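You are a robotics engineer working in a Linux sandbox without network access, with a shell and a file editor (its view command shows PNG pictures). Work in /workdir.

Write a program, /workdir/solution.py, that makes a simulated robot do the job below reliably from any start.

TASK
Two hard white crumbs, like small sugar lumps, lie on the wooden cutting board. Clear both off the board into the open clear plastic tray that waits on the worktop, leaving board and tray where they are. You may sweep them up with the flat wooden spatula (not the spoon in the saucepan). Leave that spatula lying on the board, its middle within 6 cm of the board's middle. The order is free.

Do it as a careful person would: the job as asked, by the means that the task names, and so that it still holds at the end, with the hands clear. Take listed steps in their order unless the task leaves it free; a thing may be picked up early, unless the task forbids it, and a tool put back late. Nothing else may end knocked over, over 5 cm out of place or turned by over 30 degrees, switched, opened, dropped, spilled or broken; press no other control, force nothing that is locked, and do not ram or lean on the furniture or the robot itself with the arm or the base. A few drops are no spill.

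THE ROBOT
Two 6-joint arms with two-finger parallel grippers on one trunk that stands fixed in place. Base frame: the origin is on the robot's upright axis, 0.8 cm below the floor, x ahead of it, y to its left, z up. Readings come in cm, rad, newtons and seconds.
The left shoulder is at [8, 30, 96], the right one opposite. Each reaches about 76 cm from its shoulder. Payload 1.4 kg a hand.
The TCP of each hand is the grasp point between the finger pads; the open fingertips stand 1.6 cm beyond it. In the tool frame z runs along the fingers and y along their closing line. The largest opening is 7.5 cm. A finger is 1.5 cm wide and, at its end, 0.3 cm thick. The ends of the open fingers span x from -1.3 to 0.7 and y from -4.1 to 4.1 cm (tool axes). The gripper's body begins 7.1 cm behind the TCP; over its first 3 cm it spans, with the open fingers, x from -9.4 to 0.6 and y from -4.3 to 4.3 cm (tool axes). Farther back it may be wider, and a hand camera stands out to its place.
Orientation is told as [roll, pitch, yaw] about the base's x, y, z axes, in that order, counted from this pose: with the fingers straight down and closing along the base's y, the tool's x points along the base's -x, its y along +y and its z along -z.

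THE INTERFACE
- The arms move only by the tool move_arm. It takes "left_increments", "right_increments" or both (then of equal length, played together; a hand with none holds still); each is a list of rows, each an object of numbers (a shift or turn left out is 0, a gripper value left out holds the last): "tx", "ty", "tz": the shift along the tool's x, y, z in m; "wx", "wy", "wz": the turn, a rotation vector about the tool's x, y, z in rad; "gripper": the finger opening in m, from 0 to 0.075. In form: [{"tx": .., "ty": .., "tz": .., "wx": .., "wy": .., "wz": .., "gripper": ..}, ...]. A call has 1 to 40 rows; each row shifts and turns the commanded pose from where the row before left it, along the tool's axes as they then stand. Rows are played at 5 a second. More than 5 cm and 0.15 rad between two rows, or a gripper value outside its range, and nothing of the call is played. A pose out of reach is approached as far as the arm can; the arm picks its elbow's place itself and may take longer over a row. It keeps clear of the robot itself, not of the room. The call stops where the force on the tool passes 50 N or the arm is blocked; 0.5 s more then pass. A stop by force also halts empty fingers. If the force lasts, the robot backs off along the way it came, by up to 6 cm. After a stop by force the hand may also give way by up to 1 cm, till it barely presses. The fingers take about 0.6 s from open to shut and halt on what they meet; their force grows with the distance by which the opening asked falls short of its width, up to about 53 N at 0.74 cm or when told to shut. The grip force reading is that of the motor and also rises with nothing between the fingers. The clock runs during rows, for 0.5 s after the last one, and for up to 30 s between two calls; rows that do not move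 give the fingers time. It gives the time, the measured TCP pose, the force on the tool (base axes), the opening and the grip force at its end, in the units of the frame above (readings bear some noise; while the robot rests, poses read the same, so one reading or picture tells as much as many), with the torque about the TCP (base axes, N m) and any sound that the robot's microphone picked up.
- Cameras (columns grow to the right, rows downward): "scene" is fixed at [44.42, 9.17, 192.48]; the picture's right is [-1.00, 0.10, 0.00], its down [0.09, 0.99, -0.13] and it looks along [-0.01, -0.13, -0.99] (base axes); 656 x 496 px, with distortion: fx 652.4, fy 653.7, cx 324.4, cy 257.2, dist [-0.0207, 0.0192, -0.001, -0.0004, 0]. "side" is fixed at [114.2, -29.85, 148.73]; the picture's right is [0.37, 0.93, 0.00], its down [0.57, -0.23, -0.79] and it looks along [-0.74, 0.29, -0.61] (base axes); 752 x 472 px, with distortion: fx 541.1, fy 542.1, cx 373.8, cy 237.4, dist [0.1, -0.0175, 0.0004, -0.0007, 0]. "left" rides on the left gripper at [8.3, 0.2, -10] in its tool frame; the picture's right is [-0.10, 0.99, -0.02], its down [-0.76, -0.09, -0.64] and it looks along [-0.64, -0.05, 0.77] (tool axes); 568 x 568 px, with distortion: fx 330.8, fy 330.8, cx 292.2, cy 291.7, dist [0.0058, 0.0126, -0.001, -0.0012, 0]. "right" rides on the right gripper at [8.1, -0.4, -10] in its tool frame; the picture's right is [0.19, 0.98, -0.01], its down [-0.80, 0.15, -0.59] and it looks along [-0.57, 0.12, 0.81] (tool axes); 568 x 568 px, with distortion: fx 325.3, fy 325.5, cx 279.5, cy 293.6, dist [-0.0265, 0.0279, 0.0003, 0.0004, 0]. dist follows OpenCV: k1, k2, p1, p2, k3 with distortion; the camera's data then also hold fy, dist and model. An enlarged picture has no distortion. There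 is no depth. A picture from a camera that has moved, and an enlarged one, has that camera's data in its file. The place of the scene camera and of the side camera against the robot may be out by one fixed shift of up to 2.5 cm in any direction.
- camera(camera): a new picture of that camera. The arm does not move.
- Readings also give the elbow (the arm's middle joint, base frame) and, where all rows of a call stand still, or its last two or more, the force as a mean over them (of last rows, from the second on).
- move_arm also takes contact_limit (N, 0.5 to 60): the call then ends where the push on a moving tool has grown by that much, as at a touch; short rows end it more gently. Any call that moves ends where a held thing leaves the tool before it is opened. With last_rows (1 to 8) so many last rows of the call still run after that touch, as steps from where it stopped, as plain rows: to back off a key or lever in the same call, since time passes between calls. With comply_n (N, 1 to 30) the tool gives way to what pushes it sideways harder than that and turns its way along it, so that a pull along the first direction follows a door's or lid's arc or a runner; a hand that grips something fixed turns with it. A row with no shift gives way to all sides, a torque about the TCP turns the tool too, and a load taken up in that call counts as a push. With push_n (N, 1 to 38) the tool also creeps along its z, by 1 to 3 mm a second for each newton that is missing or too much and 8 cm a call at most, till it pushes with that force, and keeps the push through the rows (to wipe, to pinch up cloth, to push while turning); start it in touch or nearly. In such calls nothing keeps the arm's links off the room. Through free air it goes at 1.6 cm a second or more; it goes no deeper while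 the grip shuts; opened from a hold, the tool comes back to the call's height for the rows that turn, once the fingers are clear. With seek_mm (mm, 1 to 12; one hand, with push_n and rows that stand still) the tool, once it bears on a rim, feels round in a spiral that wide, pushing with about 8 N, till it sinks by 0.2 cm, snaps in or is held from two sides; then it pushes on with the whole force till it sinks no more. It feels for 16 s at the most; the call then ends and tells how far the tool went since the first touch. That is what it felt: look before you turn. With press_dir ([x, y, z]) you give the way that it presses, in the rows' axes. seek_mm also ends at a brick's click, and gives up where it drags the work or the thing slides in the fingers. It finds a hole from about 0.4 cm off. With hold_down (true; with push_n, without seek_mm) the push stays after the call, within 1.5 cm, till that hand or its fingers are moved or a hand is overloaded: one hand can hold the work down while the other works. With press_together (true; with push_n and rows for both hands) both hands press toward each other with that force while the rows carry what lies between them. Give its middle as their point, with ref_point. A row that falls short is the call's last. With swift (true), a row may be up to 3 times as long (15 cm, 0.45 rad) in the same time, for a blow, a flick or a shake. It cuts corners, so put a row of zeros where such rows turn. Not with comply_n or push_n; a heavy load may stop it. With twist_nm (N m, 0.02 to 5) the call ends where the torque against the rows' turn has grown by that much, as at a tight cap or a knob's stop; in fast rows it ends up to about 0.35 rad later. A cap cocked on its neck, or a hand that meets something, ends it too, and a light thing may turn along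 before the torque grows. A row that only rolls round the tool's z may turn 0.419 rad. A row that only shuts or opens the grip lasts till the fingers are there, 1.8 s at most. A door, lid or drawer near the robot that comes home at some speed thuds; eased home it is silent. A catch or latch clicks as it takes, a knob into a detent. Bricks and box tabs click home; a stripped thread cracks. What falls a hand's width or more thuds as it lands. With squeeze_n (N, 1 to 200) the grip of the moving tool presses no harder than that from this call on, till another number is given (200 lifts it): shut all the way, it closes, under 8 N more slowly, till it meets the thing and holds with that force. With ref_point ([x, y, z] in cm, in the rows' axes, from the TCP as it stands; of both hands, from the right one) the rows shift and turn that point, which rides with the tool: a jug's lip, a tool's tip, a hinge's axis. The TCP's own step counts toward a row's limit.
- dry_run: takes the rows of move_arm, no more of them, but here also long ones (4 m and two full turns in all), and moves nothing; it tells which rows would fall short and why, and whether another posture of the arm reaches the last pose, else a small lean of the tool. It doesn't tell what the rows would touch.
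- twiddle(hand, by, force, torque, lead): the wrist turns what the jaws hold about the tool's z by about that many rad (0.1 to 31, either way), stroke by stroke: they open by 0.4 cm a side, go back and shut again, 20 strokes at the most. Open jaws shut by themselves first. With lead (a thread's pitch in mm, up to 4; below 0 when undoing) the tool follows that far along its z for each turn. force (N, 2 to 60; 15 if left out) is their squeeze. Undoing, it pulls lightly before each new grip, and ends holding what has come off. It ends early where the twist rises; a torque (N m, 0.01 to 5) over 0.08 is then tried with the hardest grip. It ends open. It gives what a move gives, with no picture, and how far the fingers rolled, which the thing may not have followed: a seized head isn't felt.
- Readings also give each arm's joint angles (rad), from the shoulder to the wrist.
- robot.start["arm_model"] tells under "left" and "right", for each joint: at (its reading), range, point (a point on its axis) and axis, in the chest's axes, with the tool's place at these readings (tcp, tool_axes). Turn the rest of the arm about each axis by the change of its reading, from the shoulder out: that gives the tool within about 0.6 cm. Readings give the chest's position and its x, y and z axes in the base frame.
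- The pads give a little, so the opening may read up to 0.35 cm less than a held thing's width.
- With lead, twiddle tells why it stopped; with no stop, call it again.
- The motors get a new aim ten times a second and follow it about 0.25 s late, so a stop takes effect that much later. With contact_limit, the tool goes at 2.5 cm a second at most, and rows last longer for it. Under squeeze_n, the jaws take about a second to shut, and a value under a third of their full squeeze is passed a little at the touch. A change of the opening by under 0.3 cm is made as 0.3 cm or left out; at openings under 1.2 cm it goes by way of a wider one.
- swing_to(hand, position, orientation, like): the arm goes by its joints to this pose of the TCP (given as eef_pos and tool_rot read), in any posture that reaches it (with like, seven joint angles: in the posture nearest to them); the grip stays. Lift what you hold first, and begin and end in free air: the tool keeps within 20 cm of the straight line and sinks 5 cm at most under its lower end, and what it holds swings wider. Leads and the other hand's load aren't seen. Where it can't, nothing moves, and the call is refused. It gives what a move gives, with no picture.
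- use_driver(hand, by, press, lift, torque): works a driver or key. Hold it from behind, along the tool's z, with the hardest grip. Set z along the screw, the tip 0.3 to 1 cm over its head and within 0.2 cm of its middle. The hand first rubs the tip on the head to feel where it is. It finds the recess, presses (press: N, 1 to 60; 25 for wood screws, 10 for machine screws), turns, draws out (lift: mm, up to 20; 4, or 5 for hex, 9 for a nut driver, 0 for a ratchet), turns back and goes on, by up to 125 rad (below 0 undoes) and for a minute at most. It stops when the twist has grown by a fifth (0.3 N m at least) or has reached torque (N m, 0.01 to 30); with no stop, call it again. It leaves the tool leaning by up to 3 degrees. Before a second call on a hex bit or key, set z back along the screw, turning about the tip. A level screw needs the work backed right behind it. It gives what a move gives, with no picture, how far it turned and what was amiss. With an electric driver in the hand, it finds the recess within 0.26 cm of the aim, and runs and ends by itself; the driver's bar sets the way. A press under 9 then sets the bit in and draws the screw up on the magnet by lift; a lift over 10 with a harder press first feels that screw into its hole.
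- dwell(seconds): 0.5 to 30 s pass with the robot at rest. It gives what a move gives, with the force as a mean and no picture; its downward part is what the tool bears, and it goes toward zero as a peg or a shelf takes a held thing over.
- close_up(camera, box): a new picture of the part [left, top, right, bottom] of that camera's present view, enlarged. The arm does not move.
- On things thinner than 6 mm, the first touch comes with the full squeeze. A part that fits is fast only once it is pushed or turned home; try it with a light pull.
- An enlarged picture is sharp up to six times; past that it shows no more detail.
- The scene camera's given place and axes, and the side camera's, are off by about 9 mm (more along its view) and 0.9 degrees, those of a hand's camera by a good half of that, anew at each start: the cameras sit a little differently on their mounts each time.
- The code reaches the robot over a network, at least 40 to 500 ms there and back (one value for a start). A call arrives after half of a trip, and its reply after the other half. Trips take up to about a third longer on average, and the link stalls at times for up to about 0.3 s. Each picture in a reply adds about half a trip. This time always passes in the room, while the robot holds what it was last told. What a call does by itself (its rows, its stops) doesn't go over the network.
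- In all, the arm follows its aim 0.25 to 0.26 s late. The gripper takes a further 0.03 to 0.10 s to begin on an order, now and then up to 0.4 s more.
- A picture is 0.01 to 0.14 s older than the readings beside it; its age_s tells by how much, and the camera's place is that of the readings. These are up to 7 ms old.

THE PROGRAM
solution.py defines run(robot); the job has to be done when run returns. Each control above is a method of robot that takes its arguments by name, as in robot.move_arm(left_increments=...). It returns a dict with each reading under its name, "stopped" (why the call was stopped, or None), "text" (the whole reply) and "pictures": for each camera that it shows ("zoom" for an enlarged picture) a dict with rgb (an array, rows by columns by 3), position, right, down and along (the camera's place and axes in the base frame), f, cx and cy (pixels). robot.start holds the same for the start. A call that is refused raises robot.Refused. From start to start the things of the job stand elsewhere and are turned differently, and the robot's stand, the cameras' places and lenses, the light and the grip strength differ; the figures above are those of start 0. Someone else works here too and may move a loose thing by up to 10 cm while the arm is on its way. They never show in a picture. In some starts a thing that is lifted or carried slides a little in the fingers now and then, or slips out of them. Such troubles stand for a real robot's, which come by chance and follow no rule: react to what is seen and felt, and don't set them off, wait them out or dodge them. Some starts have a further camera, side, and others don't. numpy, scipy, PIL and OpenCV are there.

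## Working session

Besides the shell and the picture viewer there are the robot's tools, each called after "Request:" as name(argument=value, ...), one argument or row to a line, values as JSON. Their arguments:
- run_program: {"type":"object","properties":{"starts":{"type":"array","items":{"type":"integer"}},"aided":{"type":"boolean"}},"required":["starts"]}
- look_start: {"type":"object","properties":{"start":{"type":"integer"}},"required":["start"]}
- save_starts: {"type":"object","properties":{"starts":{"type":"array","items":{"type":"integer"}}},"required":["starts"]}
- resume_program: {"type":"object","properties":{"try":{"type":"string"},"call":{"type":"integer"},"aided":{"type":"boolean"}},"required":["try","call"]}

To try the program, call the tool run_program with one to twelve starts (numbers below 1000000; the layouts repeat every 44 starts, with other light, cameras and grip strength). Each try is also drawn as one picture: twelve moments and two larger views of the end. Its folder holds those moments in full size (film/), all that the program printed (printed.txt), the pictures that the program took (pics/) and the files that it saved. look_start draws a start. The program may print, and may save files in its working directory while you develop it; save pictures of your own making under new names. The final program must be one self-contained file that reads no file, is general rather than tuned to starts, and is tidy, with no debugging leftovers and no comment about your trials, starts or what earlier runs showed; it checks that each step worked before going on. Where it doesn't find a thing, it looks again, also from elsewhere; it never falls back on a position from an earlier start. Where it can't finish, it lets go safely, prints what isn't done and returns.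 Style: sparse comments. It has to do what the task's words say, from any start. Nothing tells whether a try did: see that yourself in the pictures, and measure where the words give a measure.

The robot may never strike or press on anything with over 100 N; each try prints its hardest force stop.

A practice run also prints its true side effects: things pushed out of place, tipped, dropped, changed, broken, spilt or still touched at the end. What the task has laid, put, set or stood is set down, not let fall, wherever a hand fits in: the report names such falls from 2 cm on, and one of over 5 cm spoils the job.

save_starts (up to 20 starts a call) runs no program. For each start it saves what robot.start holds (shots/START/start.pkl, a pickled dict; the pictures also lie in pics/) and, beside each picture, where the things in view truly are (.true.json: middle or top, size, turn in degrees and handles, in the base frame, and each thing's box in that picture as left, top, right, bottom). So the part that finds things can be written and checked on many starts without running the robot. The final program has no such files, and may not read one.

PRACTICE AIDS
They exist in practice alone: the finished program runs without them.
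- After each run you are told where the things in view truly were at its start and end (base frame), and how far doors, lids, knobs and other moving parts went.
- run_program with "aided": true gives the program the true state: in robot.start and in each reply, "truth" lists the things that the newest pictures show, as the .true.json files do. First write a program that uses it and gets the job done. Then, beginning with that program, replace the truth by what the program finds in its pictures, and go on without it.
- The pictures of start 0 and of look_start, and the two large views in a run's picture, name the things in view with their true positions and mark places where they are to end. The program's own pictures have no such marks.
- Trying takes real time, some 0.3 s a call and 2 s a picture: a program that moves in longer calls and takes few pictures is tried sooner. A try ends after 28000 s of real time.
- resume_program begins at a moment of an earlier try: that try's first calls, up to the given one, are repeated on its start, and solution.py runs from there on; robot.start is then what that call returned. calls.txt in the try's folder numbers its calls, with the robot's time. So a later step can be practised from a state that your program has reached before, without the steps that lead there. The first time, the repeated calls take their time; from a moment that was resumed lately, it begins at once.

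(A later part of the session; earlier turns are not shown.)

```bash
cd /workdir; cat > dev/tab.py <<'E'
import pickle,json,glob,numpy as np
for i in range(40):
    s=pickle.load(open(f'shots/{i}/start.pkl','rb'))
    th={}
    for f in glob.glob(f'shots/{i}/pics/*.true.json'):
        for t in json.load(open(f))['things']:
            th[(t['name'],tuple(t.get('centre',t.get('top'))))]=t
    g=lambda n:[t for k,t in th.items() if k[0]==n]
    b=g('board')[0];sp=g('wooden spatula')[0];fb=g('food box')[0];cs=g('sugar cube')
    print(i,'B',b['top'],b['size'],b['yaw'],'S',sp['centre'],sp['size'],sp['yaw'],'T',fb['centre'],fb['size'],fb['yaw'],fb['foot_top_z'][0])
    print('    C',[(c['centre'],c['yaw']) for c in cs],cs[0]['size'],'L',s['left_eef_pos'],'R',s['right_eef_pos'],len(s['pictures']), 'pan',[ (p['centre'],p['yaw']) for p in g('black saucepan')])
print(sorted({k[0] for k in th}))
E
python3 dev/tab.py
```

```text
0 B [61.7, -15.2, 90.0] [28.5, 19.1] -83.0 S [38.4, -6.4, 88.4] [28.7, 5.5, 1.1] 104.0 T [68.6, 8.7, 90.8] [15.4, 8.6, 5.9] -154.0 87.8
    C [([65.3, -4.0, 90.5], -83.0), ([55.7, -5.2, 90.5], -83.0)] [1.6, 1.6, 1.1] L [30.62, 29.77, 88.64] R [30.28, -29.79, 88.52] 4 pan [([51.1, 48.1, 99.1], -84.0)]
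1 B [59.5, -14.8, 88.5] [28.0, 18.8] -81.0 S [39.7, -2.3, 86.9] [28.2, 5.5, 1.1] -79.0 T [57.8, 12.5, 89.1] [15.3, 8.5, 5.5] -101.0 86.4
    C [([62.6, -3.7, 89.0], -81.0), ([53.2, -5.2, 89.0], -81.0)] [1.6, 1.6, 1.1] L [30.8, 29.77, 88.76] R [39.9, -29.74, 88.58] 4 pan []
2 B [73.6, 8.9, 95.2] [30.3, 20.3] -101.0 S [46.9, 6.2, 93.5] [30.5, 5.9, 1.2] -82.0 T [72.3, 38.9, 96.1] [16.4, 9.1, 6.3] 27.0 92.9
    C [([80.8, 19.0, 95.7], -101.0), ([70.7, 20.9, 95.7], -101.0)] [1.6, 1.6, 1.2] L [23.62, 46.25, 103.42] R [39.65, -29.88, 88.39] 4 pan [([45.6, 79.5, 104.9], -80.0)]
3 B [28.6, 83.7, 95.7] [30.6, 20.6] -1.0 S [30.9, 54.9, 94.0] [30.9, 6.0, 1.2] -21.0 T [-2.1, 76.5, 96.5] [16.4, 9.1, 6.1] 95.0 93.4
    C [([17.3, 89.2, 96.4], -1.0), ([17.1, 78.8, 96.4], -1.0)] [1.6, 1.6, 1.3] L [39.4, 30.13, 88.84] R [39.3, -30.02, 88.44] 4 pan []
4 B [63.7, -27.2, 89.0] [28.1, 18.9] -107.0 S [37.6, -13.4, 87.4] [28.3, 5.5, 1.1] -94.0 T [65.2, 1.4, 89.7] [15.3, 8.5, 5.7] -29.0 86.9
    C [([71.2, -18.5, 89.6], -107.0), ([62.1, -15.7, 89.6], -107.0)] [1.5, 1.5, 1.2] L [30.61, 30.02, 103.34] R [23.65, -46.25, 103.46] 4 pan [([51.3, 41.8, 98.0], -89.0)]
5 B [69.1, -24.6, 97.8] [31.3, 21.0] -106.0 S [39.1, -13.5, 96.1] [31.5, 6.1, 1.2] -73.0 T [62.2, 2.6, 98.7] [17.0, 9.5, 6.4] 6.0 95.5
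    C [([77.4, -14.8, 98.5], -106.0), ([67.2, -11.9, 98.5], -106.0)] [1.8, 1.8, 1.2] L [30.49, 30.03, 103.2] R [23.56, -46.03, 103.37] 4 pan [([52.7, 51.5, 107.9], -86.0)]
6 B [63.0, -9.0, 87.0] [28.0, 18.8] -97.0 S [43.8, -1.8, 85.4] [28.2, 5.4, 1.1] 94.0 T [70.9, 12.8, 87.8] [15.5, 8.6, 5.9] 9.0 84.9
    C [([68.9, 0.8, 87.5], -97.0), ([59.5, 2.0, 87.5], -97.0)] [1.6, 1.6, 1.2] L [30.5, 30.01, 88.6] R [39.78, -30.33, 88.3] 4 pan [([52.4, 50.9, 95.9], -84.0)]
7 B [61.7, -15.5, 84.1] [27.2, 18.3] -84.0 S [40.2, -20.6, 82.6] [27.4, 5.3, 1.1] 89.0 T [63.0, 5.8, 84.9] [15.1, 8.4, 5.6] -1.0 82.1
    C [([65.1, -4.9, 84.7], -84.0), ([56.0, -6.0, 84.7], -84.0)] [1.6, 1.6, 1.1] L [39.8, 29.77, 88.6] R [39.69, -30.03, 88.45] 4 pan [([54.5, 41.2, 92.8], -87.0)]
8 B [52.7, -29.1, 86.0] [27.3, 18.4] -102.0 S [37.7, -15.7, 84.5] [27.6, 5.3, 1.1] 85.0 T [54.1, -2.8, 86.7] [14.8, 8.2, 5.5] -168.0 84.0
    C [([59.4, -20.1, 86.5], -102.0), ([50.4, -18.1, 86.5], -102.0)] [1.5, 1.5, 1.1] L [38.47, 22.42, 89.15] R [39.79, -30.26, 88.43] 4 pan [([55.0, 39.0, 94.8], -92.0)]
9 B [69.8, -11.5, 98.0] [31.0, 20.9] -101.0 S [51.8, 1.9, 96.3] [31.3, 6.0, 1.2] 99.0 T [78.1, 21.9, 98.9] [16.7, 9.3, 6.4] 13.0 95.7
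    C [([77.1, -1.2, 98.6], -101.0), ([66.8, 0.8, 98.6], -101.0)] [1.6, 1.6, 1.2] L [23.65, 46.36, 103.46] R [37.88, -40.63, 88.46] 4 pan []
10 B [58.1, -21.6, 85.2] [27.4, 18.4] -96.0 S [41.5, -5.4, 83.7] [27.7, 5.3, 1.1] -84.0 T [60.4, 1.4, 86.0] [15.0, 8.4, 5.6] 160.0 83.2
    C [([63.9, -11.9, 85.8], -96.0), ([54.6, -10.9, 85.8], -96.0)] [1.5, 1.5, 1.1] L [39.89, 30.28, 88.49] R [39.81, -29.63, 88.45] 4 pan [([56.2, 45.0, 94.0], -87.0)]
11 B [54.9, -27.0, 85.8] [27.6, 18.6] -91.0 S [35.5, -15.9, 84.2] [27.8, 5.4, 1.1] -87.0 T [53.8, -3.4, 86.5] [15.7, 8.7, 5.7] -28.0 83.7
    C [([59.7, -16.7, 86.4], -91.0), ([50.4, -16.6, 86.4], -91.0)] [1.6, 1.6, 1.2] L [29.93, 24.69, 88.55] R [39.8, -29.98, 88.49] 4 pan [([50.8, 40.5, 94.6], -89.0)]
12 B [60.6, -27.5, 86.6] [27.5, 18.5] -107.0 S [33.4, -17.2, 85.0] [27.7, 5.3, 1.1] 79.0 T [59.0, -1.5, 87.3] [15.4, 8.6, 5.5] 149.0 84.5
    C [([68.1, -19.1, 87.1], -107.0), ([59.2, -16.3, 87.1], -107.0)] [1.5, 1.5, 1.1] L [30.01, 24.33, 88.49] R [39.75, -30.28, 88.42] 4 pan [([48.7, 39.5, 95.4], -89.0)]
13 B [33.7, -81.4, 97.8] [31.3, 21.1] -132.0 S [17.8, -61.1, 96.1] [31.6, 6.1, 1.2] -145.0 T [58.4, -60.4, 98.7] [17.2, 9.6, 6.4] 67.0 95.5
    C [([45.5, -76.3, 98.5], -132.0), ([37.7, -69.1, 98.5], -132.0)] [1.6, 1.6, 1.3] L [39.43, 30.01, 89.03] R [29.99, -24.58, 88.43] 4 pan []
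14 B [57.3, -8.7, 85.1] [27.3, 18.4] -97.0 S [36.2, 0.9, 83.6] [27.6, 5.3, 1.1] -79.0 T [56.2, 13.2, 85.9] [15.0, 8.4, 5.5] 4.0 83.1
    C [([63.2, 0.8, 85.7], -97.0), ([54.0, 2.0, 85.7], -97.0)] [1.4, 1.4, 1.2] L [30.56, 30.09, 88.45] R [39.38, -29.92, 88.39] 4 pan [([45.0, 48.5, 93.9], -82.0)]
15 B [63.1, -4.9, 88.1] [28.0, 18.8] -97.0 S [42.9, -8.1, 86.6] [28.2, 5.4, 1.1] -115.0 T [71.2, 19.6, 89.2] [15.4, 8.6, 6.0] -8.0 86.0
    C [([69.0, 4.9, 88.7], -97.0), ([59.6, 6.0, 88.7], -97.0)] [1.4, 1.4, 1.1] L [39.79, 30.28, 88.63] R [39.72, -29.72, 88.53] 4 pan [([58.5, 57.3, 97.1], -91.0)]
16 B [68.6, 10.0, 87.2] [27.7, 18.6] -95.0 S [48.2, 18.5, 85.7] [28.0, 5.4, 1.1] 80.0 T [66.6, 32.6, 88.1] [15.7, 8.7, 5.9] -174.0 85.2
    C [([74.1, 20.0, 87.8], -95.0), ([64.7, 20.7, 87.8], -95.0)] [1.4, 1.4, 1.1] L [39.69, 29.98, 88.54] R [39.88, -30.3, 88.45] 4 pan []
17 B [40.5, 76.5, 99.3] [31.5, 21.2] 0.0 S [30.8, 57.2, 97.6] [31.8, 6.1, 1.2] 173.0 T [8.3, 75.0, 100.3] [17.3, 9.6, 6.6] 70.0 97.0
    C [([28.7, 81.8, 100.0], 0.0), ([28.8, 71.1, 100.0], 0.0)] [1.7, 1.7, 1.4] L [39.82, 29.88, 88.6] R [39.86, -30.16, 88.45] 4 pan []
18 B [54.1, -17.4, 87.3] [27.9, 18.7] -107.0 S [36.2, -9.5, 85.8] [28.1, 5.4, 1.1] 89.0 T [56.6, 9.1, 88.2] [16.0, 8.9, 5.9] -105.0 85.3
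    C [([61.6, -8.8, 87.9], -107.0), ([52.5, -6.1, 87.9], -107.0)] [1.6, 1.6, 1.1] L [30.28, 30.29, 88.78] R [30.58, -29.98, 88.42] 4 pan [([45.1, 50.0, 96.3], -83.0)]
19 B [60.5, -25.9, 89.3] [28.5, 19.2] -96.0 S [46.0, -18.0, 87.8] [28.7, 5.5, 1.1] -97.0 T [68.2, -1.6, 90.2] [15.2, 8.4, 6.1] -25.0 87.2
    C [([66.4, -15.8, 90.0], -96.0), ([56.8, -14.8, 90.0], -96.0)] [1.6, 1.6, 1.2] L [30.67, 30.06, 88.52] R [30.23, -30.06, 88.43] 4 pan [([57.0, 38.2, 98.5], -91.0)]
20 B [60.9, -30.6, 85.6] [27.2, 18.3] -87.0 S [36.9, -30.4, 84.1] [27.4, 5.3, 1.1] 107.0 T [58.7, -6.2, 86.3] [14.8, 8.2, 5.6] 88.0 83.5
    C [([65.0, -20.2, 86.1], -87.0), ([55.8, -20.7, 86.1], -87.0)] [1.5, 1.5, 1.2] L [38.96, 22.33, 88.6] R [39.64, -30.24, 88.43] 4 pan [([53.2, 36.6, 94.3], -91.0)]
21 B [64.3, -25.3, 96.9] [31.1, 20.9] -95.0 S [38.4, -24.6, 95.2] [31.3, 6.0, 1.2] -107.0 T [66.9, 4.8, 97.7] [16.9, 9.4, 6.2] 113.0 94.6
    C [([70.5, -14.1, 97.6], -95.0), ([60.0, -13.3, 97.6], -95.0)] [1.6, 1.6, 1.3] L [30.59, 30.17, 103.29] R [23.78, -46.38, 103.46] 4 pan [([54.7, 51.6, 106.9], -90.0)]
22 B [66.1, 43.4, 98.8] [31.6, 21.2] -66.0 S [40.2, 26.4, 97.0] [31.8, 6.2, 1.2] -50.0 T [38.5, 59.9, 99.7] [17.0, 9.5, 6.7] 1.0 96.4
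    C [([66.3, 56.4, 99.4], -66.0), ([56.5, 52.1, 99.4], -66.0)] [1.8, 1.8, 1.3] L [23.8, 46.14, 103.43] R [39.73, -30.32, 88.42] 4 pan []
23 B [53.8, -20.3, 89.2] [28.2, 19.0] -144.0 S [46.7, -1.5, 87.7] [28.4, 5.5, 1.1] 50.0 T [66.3, 0.7, 90.1] [15.4, 8.6, 6.0] -41.0 87.1
    C [([65.2, -17.9, 89.8], -144.0), ([59.5, -10.2, 89.8], -144.0)] [1.5, 1.5, 1.1] L [39.85, 30.11, 88.55] R [37.88, -40.86, 88.5] 4 pan []
24 B [71.0, -18.9, 94.9] [30.6, 20.6] -89.0 S [43.6, -7.1, 93.2] [30.9, 6.0, 1.2] -107.0 T [64.5, 9.5, 95.8] [16.3, 9.1, 6.4] 31.0 92.6
    C [([76.0, -7.4, 95.5], -89.0), ([65.6, -7.6, 95.5], -89.0)] [1.8, 1.8, 1.2] L [30.71, 30.04, 103.32] R [23.8, -46.13, 103.39] 4 pan [([49.1, 54.4, 104.7], -85.0)]
25 B [55.2, -9.1, 87.0] [27.7, 18.6] -103.0 S [33.9, -10.0, 85.4] [27.9, 5.4, 1.1] -102.0 T [62.1, 16.6, 87.8] [15.3, 8.5, 5.9] 4.0 84.9
    C [([62.1, 0.0, 87.5], -103.0), ([52.9, 2.0, 87.5], -103.0)] [1.6, 1.6, 1.1] L [30.57, 30.04, 88.51] R [39.86, -30.12, 88.5] 4 pan []
26 B [55.2, -25.6, 87.8] [27.8, 18.7] -108.0 S [41.3, -12.5, 86.3] [28.0, 5.4, 1.1] 86.0 T [68.6, 2.9, 88.6] [15.1, 8.4, 5.8] -28.0 85.8
    C [([62.9, -17.1, 88.4], -108.0), ([53.9, -14.3, 88.4], -108.0)] [1.6, 1.6, 1.0] L [39.79, 30.05, 88.56] R [30.62, -29.97, 88.43] 4 pan [([58.1, 41.9, 96.7], -92.0)]
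27 B [53.7, -25.7, 88.6] [28.5, 19.2] -100.0 S [35.8, -25.6, 87.0] [28.7, 5.5, 1.1] 86.0 T [46.2, 4.6, 89.4] [16.4, 9.1, 6.0] -173.0 86.4
    C [([60.3, -16.1, 89.2], -100.0), ([50.8, -14.4, 89.2], -100.0)] [1.4, 1.4, 1.3] L [30.68, 29.99, 88.5] R [30.63, -29.96, 88.42] 4 pan [([54.6, 45.0, 97.7], -91.0)]
28 B [61.1, -46.6, 96.9] [31.1, 20.9] -135.0 S [53.4, -28.0, 95.2] [31.3, 6.1, 1.2] -149.0 T [76.5, -26.7, 97.9] [16.8, 9.4, 6.6] -39.0 94.6
    C [([73.1, -42.1, 97.6], -135.0), ([65.6, -34.6, 97.6], -135.0)] [1.7, 1.7, 1.4] L [30.61, 30.0, 103.29] R [23.78, -46.1, 103.41] 4 pan []
29 B [65.7, 35.0, 96.4] [30.9, 20.8] -49.0 S [50.6, 23.7, 94.7] [31.2, 6.0, 1.2] -40.0 T [52.6, 64.3, 97.2] [17.0, 9.5, 6.3] -82.0 94.1
    C [([62.1, 47.1, 97.0], -49.0), ([54.2, 40.3, 97.0], -49.0)] [1.7, 1.7, 1.3] L [23.63, 45.91, 103.44] R [39.63, -30.21, 88.45] 4 pan []
30 B [64.3, -16.7, 95.9] [30.5, 20.5] -77.0 S [43.5, -9.1, 94.2] [30.8, 5.9, 1.2] 100.0 T [72.9, 11.3, 96.8] [16.5, 9.2, 6.5] -170.0 93.6
    C [([66.9, -4.4, 96.5], -77.0), ([56.7, -6.7, 96.5], -77.0)] [1.6, 1.6, 1.2] L [23.7, 46.35, 103.44] R [30.64, -30.12, 88.47] 4 pan [([53.1, 56.6, 105.7], -81.0)]
31 B [29.5, 79.7, 99.5] [31.8, 21.4] -1.0 S [21.7, 57.8, 97.7] [32.0, 6.2, 1.2] -21.0 T [3.8, 82.4, 100.4] [17.2, 9.6, 6.6] 87.0 97.1
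    C [([17.7, 85.2, 100.1], -1.0), ([17.5, 74.4, 100.1], -1.0)] [1.8, 1.8, 1.2] L [39.64, 29.93, 88.55] R [39.78, -30.0, 88.43] 4 pan []
32 B [66.4, -13.6, 94.5] [30.3, 20.4] -96.0 S [41.8, -9.0, 92.9] [30.6, 5.9, 1.2] 87.0 T [60.6, 13.3, 95.3] [16.2, 9.0, 6.1] -14.0 92.3
    C [([72.6, -2.8, 95.2], -96.0), ([62.4, -1.8, 95.2], -96.0)] [1.5, 1.5, 1.2] L [30.5, 30.21, 102.93] R [24.91, -47.02, 103.27] 4 pan [([59.7, 56.2, 104.3], -89.0)]
33 B [59.7, -6.3, 87.7] [27.8, 18.7] -90.0 S [41.2, -5.8, 86.2] [28.0, 5.4, 1.1] 80.0 T [55.4, 22.3, 88.4] [15.1, 8.4, 5.6] -66.0 85.6
    C [([64.5, 4.1, 88.3], -90.0), ([55.1, 4.1, 88.3], -90.0)] [1.5, 1.5, 1.2] L [39.78, 29.73, 88.57] R [39.57, -30.05, 88.45] 4 pan []
34 B [57.8, -20.0, 85.6] [27.4, 18.5] -95.0 S [40.8, -14.5, 84.0] [27.7, 5.3, 1.1] -96.0 T [68.6, 8.9, 86.3] [15.4, 8.6, 5.7] -85.0 83.5
    C [([63.3, -10.2, 86.1], -95.0), ([54.0, -9.4, 86.1], -95.0)] [1.4, 1.4, 1.1] L [30.59, 29.75, 88.46] R [39.73, -29.9, 88.42] 4 pan [([49.8, 47.0, 94.3], -82.0)]
35 B [67.1, -6.9, 99.2] [31.4, 21.2] -90.0 S [45.3, 7.1, 97.5] [31.7, 6.1, 1.2] 72.0 T [79.2, 20.2, 100.1] [17.3, 9.6, 6.5] -79.0 96.9
    C [([72.4, 4.9, 99.9], -90.0), ([61.7, 4.8, 99.9], -90.0)] [1.8, 1.8, 1.3] L [30.59, 29.99, 103.38] R [23.61, -46.28, 103.44] 4 pan []
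36 B [57.9, -22.2, 85.3] [27.4, 18.5] -98.0 S [36.2, -18.3, 83.8] [27.7, 5.3, 1.1] -97.0 T [66.3, 0.7, 86.1] [15.0, 8.3, 5.7] -166.0 83.3
    C [([64.0, -12.7, 85.9], -98.0), ([54.8, -11.4, 85.9], -98.0)] [1.6, 1.6, 1.1] L [38.38, 22.49, 89.11] R [39.77, -30.27, 88.45] 4 pan [([52.8, 38.8, 94.1], -91.0)]
37 B [59.1, -12.4, 88.8] [28.2, 19.0] -105.0 S [41.7, -13.3, 87.2] [28.5, 5.5, 1.1] -106.0 T [52.6, 11.7, 89.5] [16.1, 9.0, 5.7] -3.0 86.7
    C [([66.5, -3.5, 89.4], -105.0), ([57.3, -0.9, 89.4], -105.0)] [1.5, 1.5, 1.1] L [30.68, 30.02, 88.6] R [30.71, -29.78, 88.48] 4 pan [([49.6, 51.0, 97.9], -85.0)]
38 B [60.6, -18.3, 94.9] [30.5, 20.5] -100.0 S [40.3, -8.4, 93.2] [30.7, 5.9, 1.2] 93.0 T [59.9, 13.7, 95.6] [16.6, 9.3, 6.1] 25.0 92.6
    C [([67.8, -8.1, 95.4], -100.0), ([57.6, -6.2, 95.4], -100.0)] [1.7, 1.7, 1.2] L [23.62, 45.9, 103.39] R [29.24, -37.72, 88.44] 4 pan [([49.3, 56.1, 104.6], -81.0)]
39 B [72.5, -0.3, 97.2] [31.1, 20.9] -82.0 S [52.0, 1.0, 95.5] [31.4, 6.1, 1.2] -92.0 T [69.9, 31.1, 98.1] [16.7, 9.3, 6.3] -8.0 94.9
    C [([76.1, 12.0, 97.8], -82.0), ([65.7, 10.5, 97.8], -82.0)] [1.7, 1.7, 1.2] L [23.87, 46.54, 103.51] R [38.08, -40.97, 88.52] 4 pan [([50.6, 73.8, 107.2], -81.0)]
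['back left ring knob', 'black saucepan', 'board', 'food box', 'front left ring knob', 'front right ring knob', 'narrow pan support', 'small burner cap', 'small burner crown', 'sugar cube', 'utensil drawer', 'wooden spatula', 'wooden spoon']
```

Request:
save_starts(
  starts=[40,41,42,43,44,45,46,47,49,53,57,61,79,88,90,97,123,141,1009,50009],
)

```text
shots/40: start.pkl, pics/000_scene.true.json, pics/000_right.true.json, pics/000_left.true.json, pics/000_side.true.json
shots/41: start.pkl, pics/000_scene.true.json, pics/000_right.true.json, pics/000_left.true.json, pics/000_side.true.json
shots/42: start.pkl, pics/000_scene.true.json, pics/000_right.true.json, pics/000_left.true.json, pics/000_side.true.json
shots/43: start.pkl, pics/000_scene.true.json, pics/000_right.true.json, pics/000_left.true.json, pics/000_side.true.json
shots/44: start.pkl, pics/000_scene.true.json, pics/000_right.true.json, pics/000_left.true.json, pics/000_side.true.json
shots/45: start.pkl, pics/000_scene.true.json, pics/000_right.true.json, pics/000_left.true.json, pics/000_side.true.json
shots/46: start.pkl, pics/000_scene.true.json, pics/000_right.true.json, pics/000_left.true.json, pics/000_side.true.json
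shots/47: start.pkl, pics/000_scene.true.json, pics/000_right.true.json, pics/000_left.true.json, pics/000_side.true.json
shots/49: start.pkl, pics/000_scene.true.json, pics/000_right.true.json, pics/000_left.true.json, pics/000_side.true.json
shots/53: start.pkl, pics/000_scene.true.json, pics/000_right.true.json, pics/000_left.true.json, pics/000_side.true.json
shots/57: start.pkl, pics/000_scene.true.json, pics/000_right.true.json, pics/000_left.true.json, pics/000_side.true.json
shots/61: start.pkl, pics/000_scene.true.json, pics/000_right.true.json, pics/000_left.true.json, pics/000_side.true.json
shots/79: start.pkl, pics/000_scene.true.json, pics/000_right.true.json, pics/000_left.true.json, pics/000_side.true.json
shots/88: start.pkl, pics/000_scene.true.json, pics/000_right.true.json, pics/000_left.true.json, pics/000_side.true.json
shots/90: start.pkl, pics/000_scene.true.json, pics/000_right.true.json, pics/000_left.true.json, pics/000_side.true.json
shots/97: start.pkl, pics/000_scene.true.json, pics/000_right.true.json, pics/000_left.true.json, pics/000_side.true.json
shots/123: start.pkl, pics/000_scene.true.json, pics/000_right.true.json, pics/000_left.true.json, pics/000_side.true.json
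shots/141: start.pkl, pics/000_scene.true.json, pics/000_right.true.json, pics/000_left.true.json, pics/000_side.true.json
shots/1009: start.pkl, pics/000_scene.true.json, pics/000_right.true.json, pics/000_left.true.json, pics/000_side.true.json
shots/50009: start.pkl, pics/000_scene.true.json, pics/000_right.true.json, pics/000_left.true.json, pics/000_side.true.json
```

```bash
cd /workdir; sed -i 's/for i in range(40):/import sys\nfor i in map(int,sys.argv[1:]):/' dev/tab.py; python3 dev/tab.py 40 41 42 43 0 44 88 2 46 90 9 53 97 141 35 79 123 1009 50009 | cut -c1-210; python3 -c "
import numpy,scipy,cv2,PIL;print(numpy.__version__,scipy.__version__,cv2.__version__,PIL.__version__)"; python3 -c "import torch"; python3 -c "import sklearn"; python3 -c "import matplotlib"; which gcc g++ cc clang; lscpu | head -30
```

```text
40 B [57.0, -6.6, 89.8] [28.6, 19.3] -107.0 S [36.7, 4.3, 88.3] [28.9, 5.6, 1.1] 97.0 T [63.2, 15.2, 90.5] [15.0, 8.4, 5.6] 171.0 87.7
    C [([64.7, 2.2, 90.4], -107.0), ([55.4, 5.0, 90.4], -107.0)] [1.5, 1.5, 1.1] L [29.48, 37.8, 88.53] R [37.98, -40.93, 88.44] 4 pan [([50.5, 55.6, 99.0], -88.0)]
41 B [64.7, -15.4, 87.7] [28.1, 18.9] -97.0 S [45.0, -3.5, 86.2] [28.4, 5.5, 1.1] 87.0 T [62.2, 7.2, 88.5] [15.6, 8.7, 5.7] -178.0 85.6
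    C [([70.7, -5.5, 88.3], -97.0), ([61.2, -4.4, 88.3], -97.0)] [1.4, 1.4, 1.2] L [30.57, 30.05, 88.5] R [39.76, -29.98, 88.44] 4 pan [([53.5, 46.1, 96.7], -84.0)]
42 B [57.9, -10.0, 84.5] [27.2, 18.3] -99.0 S [31.9, -6.0, 83.0] [27.4, 5.3, 1.1] -65.0 T [58.5, 16.4, 85.2] [14.9, 8.3, 5.5] 87.0 82.5
    C [([64.0, -0.7, 85.1], -99.0), ([54.9, 0.7, 85.1], -99.0)] [1.5, 1.5, 1.2] L [39.78, 29.69, 88.57] R [39.31, -30.22, 88.43] 4 pan [([41.2, 55.9, 93.2], -87.0)]
43 B [2.8, -80.7, 98.1] [31.1, 20.9] 176.0 S [17.9, -60.0, 96.3] [31.4, 6.1, 1.2] -10.0 T [31.9, -80.3, 98.9] [17.1, 9.5, 6.4] 89.0 95.7
    C [([14.0, -86.9, 98.7], 176.0), ([14.8, -76.3, 98.7], 176.0)] [1.7, 1.7, 1.2] L [39.68, 29.8, 88.57] R [39.78, -30.03, 88.47] 4 pan []
0 B [61.7, -15.2, 90.0] [28.5, 19.1] -83.0 S [38.4, -6.4, 88.4] [28.7, 5.5, 1.1] 104.0 T [68.6, 8.7, 90.8] [15.4, 8.6, 5.9] -154.0 87.8
    C [([65.3, -4.0, 90.5], -83.0), ([55.7, -5.2, 90.5], -83.0)] [1.6, 1.6, 1.1] L [30.62, 29.77, 88.64] R [30.28, -29.79, 88.52] 4 pan [([51.1, 48.1, 99.1], -84.0)]
44 B [61.7, -15.2, 90.0] [28.5, 19.1] -83.0 S [38.4, -6.4, 88.4] [28.7, 5.5, 1.1] 104.0 T [68.6, 8.7, 90.8] [15.4, 8.6, 5.9] -154.0 87.8
    C [([65.3, -4.0, 90.5], -83.0), ([55.7, -5.2, 90.5], -83.0)] [1.6, 1.6, 1.1] L [30.55, 30.0, 88.6] R [30.26, -30.03, 88.49] 4 pan [([51.1, 48.1, 99.1], -84.0)]
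88 B [61.7, -15.2, 90.0] [28.5, 19.1] -83.0 S [38.4, -6.4, 88.4] [28.7, 5.5, 1.1] 104.0 T [68.6, 8.7, 90.8] [15.4, 8.6, 5.9] -154.0 87.8
    C [([65.3, -4.0, 90.5], -83.0), ([55.7, -5.2, 90.5], -83.0)] [1.6, 1.6, 1.1] L [30.57, 29.99, 88.52] R [30.27, -29.98, 88.41] 4 pan [([51.1, 48.1, 99.1], -84.0)]
2 B [73.6, 8.9, 95.2] [30.3, 20.3] -101.0 S [46.9, 6.2, 93.5] [30.5, 5.9, 1.2] -82.0 T [72.3, 38.9, 96.1] [16.4, 9.1, 6.3] 27.0 92.9
    C [([80.8, 19.0, 95.7], -101.0), ([70.7, 20.9, 95.7], -101.0)] [1.6, 1.6, 1.2] L [23.62, 46.25, 103.42] R [39.65, -29.88, 88.39] 4 pan [([45.6, 79.5, 104.9], -80.0)]
46 B [73.6, 8.9, 95.2] [30.3, 20.3] -101.0 S [46.9, 6.2, 93.5] [30.5, 5.9, 1.2] -82.0 T [72.3, 38.9, 96.1] [16.4, 9.1, 6.3] 27.0 92.9
    C [([80.8, 19.0, 95.7], -101.0), ([70.7, 20.9, 95.7], -101.0)] [1.6, 1.6, 1.2] L [23.69, 46.18, 103.37] R [39.66, -29.89, 88.4] 4 pan [([45.6, 79.5, 104.9], -80.0)]
90 B [73.6, 8.9, 95.2] [30.3, 20.3] -101.0 S [46.9, 6.2, 93.5] [30.5, 5.9, 1.2] -82.0 T [72.3, 38.9, 96.1] [16.4, 9.1, 6.3] 27.0 92.9
    C [([80.8, 19.0, 95.7], -101.0), ([70.7, 20.9, 95.7], -101.0)] [1.6, 1.6, 1.2] L [23.64, 46.22, 103.37] R [39.64, -30.34, 88.4] 4 pan [([45.6, 79.5, 104.9], -80.0)]
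9 B [69.8, -11.5, 98.0] [31.0, 20.9] -101.0 S [51.8, 1.9, 96.3] [31.3, 6.0, 1.2] 99.0 T [78.1, 21.9, 98.9] [16.7, 9.3, 6.4] 13.0 95.7
    C [([77.1, -1.2, 98.6], -101.0), ([66.8, 0.8, 98.6], -101.0)] [1.6, 1.6, 1.2] L [23.65, 46.36, 103.46] R [37.88, -40.63, 88.46] 4 pan []
53 B [69.8, -11.5, 98.0] [31.0, 20.9] -101.0 S [51.8, 1.9, 96.3] [31.3, 6.0, 1.2] 99.0 T [78.1, 21.9, 98.9] [16.7, 9.3, 6.4] 13.0 95.7
    C [([77.1, -1.2, 98.6], -101.0), ([66.8, 0.8, 98.6], -101.0)] [1.6, 1.6, 1.2] L [23.65, 46.35, 103.44] R [37.8, -40.81, 88.51] 4 pan []
97 B [69.8, -11.5, 98.0] [31.0, 20.9] -101.0 S [51.8, 1.9, 96.3] [31.3, 6.0, 1.2] 99.0 T [78.1, 21.9, 98.9] [16.7, 9.3, 6.4] 13.0 95.7
    C [([77.1, -1.2, 98.6], -101.0), ([66.8, 0.8, 98.6], -101.0)] [1.6, 1.6, 1.2] L [23.82, 46.16, 103.38] R [37.82, -40.89, 88.58] 4 pan []
141 B [69.8, -11.5, 98.0] [31.0, 20.9] -101.0 S [51.8, 1.9, 96.3] [31.3, 6.0, 1.2] 99.0 T [78.1, 21.9, 98.9] [16.7, 9.3, 6.4] 13.0 95.7
    C [([77.1, -1.2, 98.6], -101.0), ([66.8, 0.8, 98.6], -101.0)] [1.6, 1.6, 1.2] L [23.64, 46.38, 103.43] R [37.81, -40.91, 88.45] 4 pan []
35 B [67.1, -6.9, 99.2] [31.4, 21.2] -90.0 S [45.3, 7.1, 97.5] [31.7, 6.1, 1.2] 72.0 T [79.2, 20.2, 100.1] [17.3, 9.6, 6.5] -79.0 96.9
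    C [([72.4, 4.9, 99.9], -90.0), ([61.7, 4.8, 99.9], -90.0)] [1.8, 1.8, 1.3] L [30.59, 29.99, 103.38] R [23.61, -46.28, 103.44] 4 pan []
79 B [67.1, -6.9, 99.2] [31.4, 21.2] -90.0 S [45.3, 7.1, 97.5] [31.7, 6.1, 1.2] 72.0 T [79.2, 20.2, 100.1] [17.3, 9.6, 6.5] -79.0 96.9
    C [([72.4, 4.9, 99.9], -90.0), ([61.7, 4.8, 99.9], -90.0)] [1.8, 1.8, 1.3] L [30.58, 29.77, 103.35] R [23.62, -46.27, 103.45] 4 pan []
123 B [67.1, -6.9, 99.2] [31.4, 21.2] -90.0 S [45.3, 7.1, 97.5] [31.7, 6.1, 1.2] 72.0 T [79.2, 20.2, 100.1] [17.3, 9.6, 6.5] -79.0 96.9
    C [([72.4, 4.9, 99.9], -90.0), ([61.7, 4.8, 99.9], -90.0)] [1.8, 1.8, 1.3] L [30.57, 30.04, 103.35] R [23.75, -46.11, 103.41] 4 pan []
1009 B [64.7, -15.4, 87.7] [28.1, 18.9] -97.0 S [45.0, -3.5, 86.2] [28.4, 5.5, 1.1] 87.0 T [62.2, 7.2, 88.5] [15.6, 8.7, 5.7] -178.0 85.6
    C [([70.7, -5.5, 88.3], -97.0), ([61.2, -4.4, 88.3], -97.0)] [1.4, 1.4, 1.2] L [30.56, 30.03, 88.47] R [39.69, -30.19, 88.36] 4 pan [([53.5, 46.1, 96.7], -84.0)]
50009 B [55.2, -9.1, 87.0] [27.7, 18.6] -103.0 S [33.9, -10.0, 85.4] [27.9, 5.4, 1.1] -102.0 T [62.1, 16.6, 87.8] [15.3, 8.5, 5.9] 4.0 84.9
    C [([62.1, 0.0, 87.5], -103.0), ([52.9, 2.0, 87.5], -103.0)] [1.6, 1.6, 1.1] L [30.56, 30.02, 88.49] R [39.83, -30.35, 88.47] 4 pan []
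['back left ring knob', 'back right ring knob', 'board', 'cloth drawer', 'food box', 'front left ring knob', 'front right ring knob', 'narrow pan support', 'onion', 'small burner cap', 'small burner crown', 'su
2.3.5 1.16.1 4.12.0 12.3.0Traceback (most recent call last):
  File "<string>", line 1, in <module>
    import torch
ModuleNotFoundError: No module named 'torch'
Traceback (most recent call last):
  File "<string>", line 1, in <module>
    import sklearn
ModuleNotFoundError: No module named 'sklearn'
Traceback (most recent call last):
  File "<string>", line 1, in <module>
    import matplotlib
ModuleNotFoundError: No module named 'matplotlib'
which: no gcc in (/usr/local/sbin:/usr/local/bin:/usr/sbin:/usr/bin:/sbin:/bin)
which: no g++ in (/usr/local/sbin:/usr/local/bin:/usr/sbin:/usr/bin:/sbin:/bin)
which: no cc in (/usr/local/sbin:/usr/local/bin:/usr/sbin:/usr/bin:/sbin:/bin)
which: no clang in (/usr/local/sbin:/usr/local/bin:/usr/sbin:/usr/bin:/sbin:/bin)
bash: lscpu: command not found
```

```bash
cd /workdir; cat > dev/kin.py <<'E'
import numpy as np
from scipy.spatial.transform import Rotation as Rot
def rx(a): c,s=np.cos(a),np.sin(a); return np.array([[1,0,0],[0,c,-s],[0,s,c]])
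def ry(a): c,s=np.cos(a),np.sin(a); return np.array([[c,0,s],[0,1,0],[-s,0,c]])
def rz(a): c,s=np.cos(a),np.sin(a); return np.array([[c,-s,0],[s,c,0],[0,0,1]])
DOWN=np.diag([-1.,1,-1])
def rot_of(rpy): return rz(rpy[2])@ry(rpy[1])@rx(rpy[0])@DOWN
def fk(side,q,z0=96):
    sg=1 if side=='right' else -1
    R1=rz(sg*q[0]); p=np.array([6,-30*sg,z0])+R1@[2,0,0]
    p=p+R1@ry(q[1])@[0,0,26.4]
    p=p+R1@ry(q[1]+q[3])@[-6,0,24.5]
    R=R1@ry(q[1]+q[3]+q[4]); p=p+R@[0,0,7.39]
    R=R@rx(sg*(q[5]-np.pi/2))@rz(sg*q[6])
    return p+R@[4.39,0,16.65],R
def tool(az,tilt,roll=0.):
    return rz(az)@ry(np.pi-tilt)@rz(roll)
def rows_to(p0,R0,p1,R1,step=4.,astep=.13,grip=None):
    rv=Rot.from_matrix(R0.T@R1).as_rotvec()
    n=max(1,int(np.ceil(max(np.linalg.norm(p1-p0)/step,np.linalg.norm(rv)/astep))))
    rows=[];R=R0
    for i in range(n):
        t=R.T@(p1-p0)/n/100
        r=dict(tx=t[0],ty=t[1],tz=t[2],wx=rv[0]/n,wy=rv[1]/n,wz=rv[2]/n)
        r={k:float(v) for k,v in r.items()}
        if grip is not None: r['gripper']=grip/100
        rows.append(r); R=R@Rot.from_rotvec(rv/n).as_matrix()
    return rows
E
python3 - <<'E'
import sys; sys.path.insert(0,'/workdir/dev')
from kin import *
import pickle
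for i in [0,2,4,8,9]:
    s=pickle.load(open(f'/workdir/shots/{i}/start.pkl','rb'))
    for side in ['left','right']:
        m=s['arm_model'][side]
        p,R=fk(side,m['at'],0)
        print(i,side,np.round(p-m['tcp'],2),np.abs(R.T-m['tool_axes']).max().round(4),np.abs(rot_of(s[side+'_tool_rot'])-R).max().round(4),s['chest position'],s[side+'_tool_rot'])
E
cat dev/kin.py > solution.py; cat >> solution.py <<'E'
import os,time
def run(robot):
    print(os.getcwd(),os.listdir('.'),[a for a in dir(robot) if not a.startswith('_')])
    s=robot.start
    side='right'
    p=np.array(s[side+'_eef_pos']);R=rot_of(s[side+'_tool_rot'])
    def go(p1,R1,**k):
        nonlocal p,R
        p1=np.array(p1,float)
        t=time.time()
        r=robot.move_arm(**{side+'_increments':rows_to(p,R,p1,R1,**k)})
        p,R=p1,R1
        print('cmd',p1,'got',r[side+'_eef_pos'],np.degrees(Rot.from_matrix(R.T@rot_of(r[side+'_tool_rot'])).as_rotvec()).round(1),r[side+'_force'],r['stopped'],list(r['pictures']),r['time_s'],time.time()-t)
        return r
    def zoom(c,half=17):
        for cam in ['scene','side']:
            k=s['pictures'][cam]; d=c-k['position']; z=d@k['along']
            u=k['cx']+k['f']*(d@k['right'])/z; v=k['cy']+k['f']*(d@k['down'])/z; h=k['f']*half/z
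            H,W=k['rgb'].shape[:2]
            try:
                r=robot.close_up(camera=cam,box=[int(max(0,u-h)),int(max(0,v-h)),int(min(W,u+h)),int(min(H,v+h))])
                print({a:(b if a!='rgb' else b.shape) for a,b in r['pictures']['zoom'].items()})
            except robot.Refused as e: print(e)
    r=go(p+[0,0,6],R); print(r['text'], list(r))
    r=go([50,-18,95],tool(0.3,0)); zoom(p+[0,0,10]); robot.camera(camera='right')
    r=go([50,-18,95],tool(0.3,0,np.pi/2)); zoom(p+[0,0,10])
    r=go([50,-18,95],tool(0.3,0,-np.pi/2),grip=0); zoom(p+[0,0,10])
    r=go([50,-18,95],tool(0.3,0,0),grip=0); zoom(p+[0,0,10]); robot.camera(camera='right')
    r=go([55,-15,105],tool(0.3,0.3,0),grip=7.5); r=robot.camera(camera='right'); print(r['text'])
    r=robot.dry_run(right_increments=[{'tz':0.3}]); print(r['text'])
E
```

```text
0 left [ 0.01 -0.   -0.01] 0.0001 0.0014 [0.0, 0.02, 95.99] [-0.007, -0.003, -0.011]
0 right [ 0.01  0.   -0.01] 0.0002 0.0007 [0.0, 0.02, 95.99] [0.009, 0.009, 0.009]
2 left [ 0.01  0.   -0.01] 0.0001 0.0007 [-0.0, -0.0, 96.0] [0.005, 0.003, 0.005]
2 right [ 0.01 -0.01 -0.02] 0.0 0.0006 [-0.0, -0.0, 96.0] [0.007, 0.002, 0.005]
4 left [ 0.01 -0.01 -0.02] 0.0002 0.0009 [0.02, -0.0, 96.01] [-0.009, -0.007, 0.0]
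4 right [ 0.01 -0.   -0.01] 0.0001 0.0006 [0.02, -0.0, 96.01] [-0.007, 0.0, -0.005]
8 left [ 0.01  0.   -0.01] 0.0001 0.0012 [0.02, -0.0, 96.0] [0.009, 0.011, -0.003]
8 right [ 0.01 -0.   -0.  ] 0.0001 0.0011 [0.02, -0.0, 96.0] [-0.005, -0.004, 0.0]
9 left [ 0.01  0.   -0.01] 0.0001 0.0009 [0.01, -0.01, 96.0] [0.012, 0.002, 0.004]
9 right [ 0.01 -0.   -0.01] 0.0001 0.0007 [0.01, -0.01, 96.0] [0.007, -0.003, 0.012]
```

Request:
run_program(
  starts=[10],
  aided=true,
)

```text
start 10: the program ran to its end; ended at 25 s after 18 calls; force stops 0; side effects: none; picture: runs/004_start10/film.png
truly, at the start (base frame, cm): sugar cube middle [63.9, -11.9, 85.8], turned -96.0 degrees; food box middle [60.4, 1.4, 86.0], turned 160.0 degrees; sugar cube middle [54.6, -10.9, 85.8], turned -96.0 degrees; wooden spatula middle [41.5, -5.4, 83.7], turned -84.0 degrees; board top [58.1, -21.6, 85.2], turned -96.0 degrees; small burner cap middle [55.4, 29.4, 85.4], turned -91.0 degrees; small burner crown middle [55.4, 29.4, 84.6], turned -91.0 degrees; wooden board middle [58.1, -21.6, 84.2], turned -96.0 degrees; front right ring knob middle [55.0, 16.2, 84.8], turned to 0.0 degrees (shut 0.0, open 160.0); wooden spoon middle [55.2, 47.1, 95.5], turned 51.0 degrees; front left ring knob middle [60.5, 16.1, 84.8], turned to 0.0 degrees (shut 0.0, open 160.0); black saucepan middle [56.2, 45.0, 94.0], turned -87.0 degrees; cloth drawer middle [57.2, -20.0, 70.6], slid to 0.0 (shut 0.0, open 35.4); narrow pan support middle [66.2, 30.3, 85.4], turned -91.0 degrees; utensil drawer middle [57.6, 14.6, 70.7], slid to 0.0 (shut 0.0, open 35.4); back left ring knob middle [65.8, 16.1, 84.8], turned to 0.0 degrees (shut 0.0, open 160.0)
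truly, at the end (base frame, cm): sugar cube middle [63.9, -11.9, 85.8], turned -96.0 degrees; food box middle [60.4, 1.4, 86.0], turned 160.0 degrees; sugar cube middle [54.6, -10.9, 85.8], turned -96.0 degrees; wooden spatula middle [41.5, -5.4, 83.7], turned -84.0 degrees; board top [58.1, -21.6, 85.2], turned -96.0 degrees; wooden board middle [58.1, -21.6, 84.2], turned -96.0 degrees; small burner cap middle [55.4, 29.4, 85.4], turned -91.0 degrees; small burner crown middle [55.4, 29.4, 84.6], turned -91.0 degrees; front right ring knob middle [55.0, 16.2, 84.8], turned to 0.0 degrees (shut 0.0, open 160.0); wooden spoon middle [55.2, 47.1, 95.5], turned 51.0 degrees; front left ring knob middle [60.5, 16.1, 84.8], turned to 0.0 degrees (shut 0.0, open 160.0); black saucepan middle [56.2, 45.0, 94.0], turned -87.0 degrees; narrow pan support middle [66.2, 30.3, 85.4], turned -91.0 degrees; cloth drawer middle [57.2, -20.0, 70.6], slid to 0.0 (shut 0.0, open 35.4); garlic bulb middle [73.9, -20.9, 85.6], turned -64.0 degrees; utensil drawer middle [57.6, 14.6, 70.7], slid to 0.0 (shut 0.0, open 35.4)
truly, parts that move: front right ring knob turns from 0 (shut) to 160 (open) degrees: 0 at the start, 0 to 0 on the way, 0 at the end; front left ring knob turns from 0 (shut) to 160 (open) degrees: 0 at the start, 0 to 0 on the way, 0 at the end; cloth drawer slides from 0 (shut) to 354 (open) mm: 0 at the start, 0 to 0 on the way, 0 at the end; utensil drawer slides from 0 (shut) to 354 (open) mm: 0 at the start, 0 to 0 on the way, 0 at the end; back left ring knob turns from 0 (shut) to 160 (open) degrees: 0 at the start, 0 to 0 on the way, 0 at the end; cutlery drawer slides from 0 (shut) to 354 (open) mm: 0 at the start, 0 to 0 on the way, 0 at the end
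122.64]), 'right': array([-0.1787,  0.9839,  0.    ]), 'down': array([ 0.2603,  0.0473, -0.9644]), 'along': array([-0.9489, -0.1723, -0.2645]), 'f': 1193.3, 'cx': 490.9, 'cy': 313.8, 'age_s': 0.071, 'rgb': (502, 656, 3)}
{'position': array([ 25.65,  44.7 , 173.33]), 'right': array([-0.9556, -0.2946,  0.    ]), 'down': array([-0.2508,  0.8134, -0.5249]), 'along': array([ 0.1546, -0.5016, -0.8512]), 'f': 1311.7, 'cx': 443.0, 'cy': 532.0, 'age_s': 0.116, 'rgb': (472, 752, 3)}
cmd [ 50. -18.  95.] got [46.95, -21.04, 94.23] [0.2 0.3 3.6] [-1.2, 0.0, -0.2] None [] 8.2 2.6781320571899414
{'position': array([126.87,   7.05, 122.64]), 'right': array([-0.1787,  0.9839,  0.    ]), 'down': array([ 0.2603,  0.0473, -0.9644]), 'along': array([-0.9489, -0.1723, -0.2645]), 'f': 1193.3, 'cx': 490.9, 'cy': 313.8, 'age_s': 0.1, 'rgb': (502, 656, 3)}
{'position': array([ 25.65,  44.7 , 173.33]), 'right': array([-0.9556, -0.2946,  0.    ]), 'down': array([-0.2508,  0.8134, -0.5249]), 'along': array([ 0.1546, -0.5016, -0.8512]), 'f': 1311.7, 'cx': 443.0, 'cy': 532.0, 'age_s': 0.085, 'rgb': (472, 752, 3)}
cmd [ 50. -18.  95.] got [47.05, -21.24, 94.2] [-0.2 -0.1  4.7] [0.9, -1.3, -1.2] None [] 15.4 4.315820932388306
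{'position': array([126.87,   7.05, 122.64]), 'right': array([-0.1787,  0.9839,  0.    ]), 'down': array([ 0.2603,  0.0473, -0.9644]), 'along': array([-0.9489, -0.1723, -0.2645]), 'f': 1193.3, 'cx': 490.9, 'cy': 313.8, 'age_s': 0.09, 'rgb': (502, 656, 3)}
{'position': array([ 25.65,  44.7 , 173.33]), 'right': array([-0.9556, -0.2946,  0.    ]), 'down': array([-0.2508,  0.8134, -0.5249]), 'along': array([ 0.1546, -0.5016, -0.8512]), 'f': 1311.7, 'cx': 443.0, 'cy': 532.0, 'age_s': 0.074, 'rgb': (472, 752, 3)}
cmd [ 50. -18.  95.] got [47.1, -20.97, 95.04] [-0.2 -1.1  3.5] [-1.7, -0.7, -1.2] None [] 20.0 2.3826565742492676
{'position': array([126.87,   7.05, 122.64]), 'right': array([-0.1787,  0.9839,  0.    ]), 'down': array([ 0.2603,  0.0473, -0.9644]), 'along': array([-0.9489, -0.1723, -0.2645]), 'f': 1193.3, 'cx': 490.9, 'cy': 313.8, 'age_s': 0.084, 'rgb': (502, 656, 3)}
{'position': array([ 25.65,  44.7 , 173.33]), 'right': array([-0.9556, -0.2946,  0.    ]), 'down': array([-0.2508,  0.8134, -0.5249]), 'along': array([ 0.1546, -0.5016, -0.8512]), 'f': 1311.7, 'cx': 443.0, 'cy': 532.0, 'age_s': 0.099, 'rgb': (472, 752, 3)}
cmd [ 55. -15. 105.] got [48.01, -20.64, 96.19] [ 0.6 13.1  3.7] [-4.7, -0.8, -1.6] None [] 23.5 1.2285561561584473
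taken
every row is in reach
```

```bash
cd /workdir/runs/004_start10; ls . pics; grep -v "^{'pos" printed.txt | cut -c1-600; cat calls.txt | cut -c1-200
```

```text
.:
calls.txt
film
film.png
pics
printed.txt
solution.py

pics:
000_left.json
000_left.png
000_right.json
000_right.png
000_scene.json
000_scene.png
000_side.json
000_side.png
003_zoom.json
003_zoom.png
004_zoom.json
004_zoom.png
005_right.json
005_right.png
008_zoom.json
008_zoom.png
009_zoom.json
009_zoom.png
012_zoom.json
012_zoom.png
013_zoom.json
013_zoom.png
015_zoom.json
015_zoom.png
017_zoom.json
017_zoom.png
018_right.json
018_right.png
020_right.json
020_right.png
/workdir/runs/004_start10 ['.link', 'solution.py', 'printed.txt', 'pics'] ['Refused', 'start']
cmd [ 39.81 -29.63  94.45] got [39.66, -29.57, 93.95] [-0.1  0.8 -0.2] [-1.3, -0.7, -2.3] None [] 1.2 0.8520016670227051
time_s: 1.2
left_eef_pos: [39.89, 30.31, 88.49]
left_tool_rot: [0.007, -0.009, 0.0]
left_force: [0.5, -0.3, -0.1]
left_moment: [0.01, 0.03, -0.02]
left_finger_gap: 7.49
left_gripper_force: 0.1
left_joint angles: [-0.005, 0.466, 0.0, 1.627, 1.04, 1.578, -0.005]
left_elbow: [19.91, 30.11, 119.6]
right_eef_pos: [39.66, -29.57, 93.95]
right_tool_rot: [0.007, 0.009, 0.015]
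right_force: [-1.3, -0.7, -2.3]
right_moment: [-0.01, -0.05, 0.0]
right_finger_gap: 7.49
right_gripper_force: 0.1
right_joint angles: [0.01, 0.435, 0.0, 1.456, 1.26, 1.566, -0.005]
right_elbow: [19.12, -29.9, 119.9]
right joints allow a turn about the tool's z of: [2.094, -2.094]
chest position: [-0.0, 0.0, 96.0]
chest axes: [[1.0, 0.0, 0.0], [0.0, 1.0, 0.0], [0.0, 0.0, 1.0]] ['stopped', 'text', 'time_s', 'left_eef_pos', 'left_tool_rot', 'left_force', 'left_moment', 'left_finger_gap', 'left_gripper_force', 'left_joint angles', 'left_elbow', 'right_eef_pos', 'right_tool_rot', 'right_force', 'right_moment', 'right_finger_gap', 'right_gripper_force', 'right_joint angles', 'right_elbow', "right joints allow a turn about the tool's z of", 'chest position', 'chest axes', 'truth', 'pictures']
cmd [ 50. -18.  95.] got [47.36, -21.13, 95.04] [-0.1 -1.2  4.5] [-2.4, -0.4, -1.0] None [] 2.9 1.1185894012451172
cmd [ 50. -18.  95.] got [46.95, -21.04, 94.23] [0.2 0.3 3.6] [-1.2, 0.0, -0.2] None [] 8.2 2.6781320571899414
cmd [ 50. -18.  95.] got [47.05, -21.24, 94.2] [-0.2 -0.1  4.7] [0.9, -1.3, -1.2] None [] 15.4 4.315820932388306
cmd [ 50. -18.  95.] got [47.1, -20.97, 95.04] [-0.2 -1.1  3.5] [-1.7, -0.7, -1.2] None [] 20.0 2.3826565742492676
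cmd [ 55. -15. 105.] got [48.01, -20.64, 96.19] [ 0.6 13.1  3.7] [-4.7, -0.8, -1.6] None [] 23.5 1.2285561561584473
taken
every row is in reach
1 1.2 s move_arm
2 2.9 s move_arm
3 3.2 s close_up
4 3.8 s close_up
5 4.4 s camera
6 8.2 s move_arm
7 8.7 s close_up
8 9.2 s close_up
9 15.4 s move_arm
10 15.8 s close_up
11 16.3 s close_up
12 20.0 s move_arm
13 20.5 s close_up
14 21.1 s close_up
15 21.7 s camera
16 23.5 s move_arm
17 24.0 s camera
18 24.6 s dry_run
```

```bash
cd /workdir; cat > dev/tile.py <<'E'
import sys,numpy as np,cv2
# tile.py out cols width gamma files...
out=sys.argv[1];cols=int(sys.argv[2]);w=int(sys.argv[3]);g=float(sys.argv[4]);fs=sys.argv[5:]
ims=[]
for f in fs:
    im=cv2.imread(f); im=(255*(im/255.)**g).astype(np.uint8)
    im=cv2.resize(im,(w,int(w*im.shape[0]/im.shape[1])),interpolation=cv2.INTER_AREA if w<im.shape[1] else cv2.INTER_CUBIC)
    cv2.putText(im,'/'.join(x for x in f.split('/')[-3:] if x not in('pics','film'))[-30:-4],(3,14),0,0.45,(0,255,0),1); ims.append(im)
h=max(i.shape[0] for i in ims)
ims=[np.vstack([i,np.zeros((h-i.shape[0],w,3),np.uint8)]) for i in ims]
while len(ims)%cols: ims.append(ims[0]*0)
cv2.imwrite(out,np.vstack([np.hstack(ims[i:i+cols]) for i in range(0,len(ims),cols)]))
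E
P=runs/004_start10/pics; python3 dev/tile.py dev/v.png 3 620 0.55 $P/003_zoom.png $P/008_zoom.png $P/012_zoom.png $P/015_zoom.png $P/004_zoom.png $P/017_zoom.png
```

```text
(no output)
```

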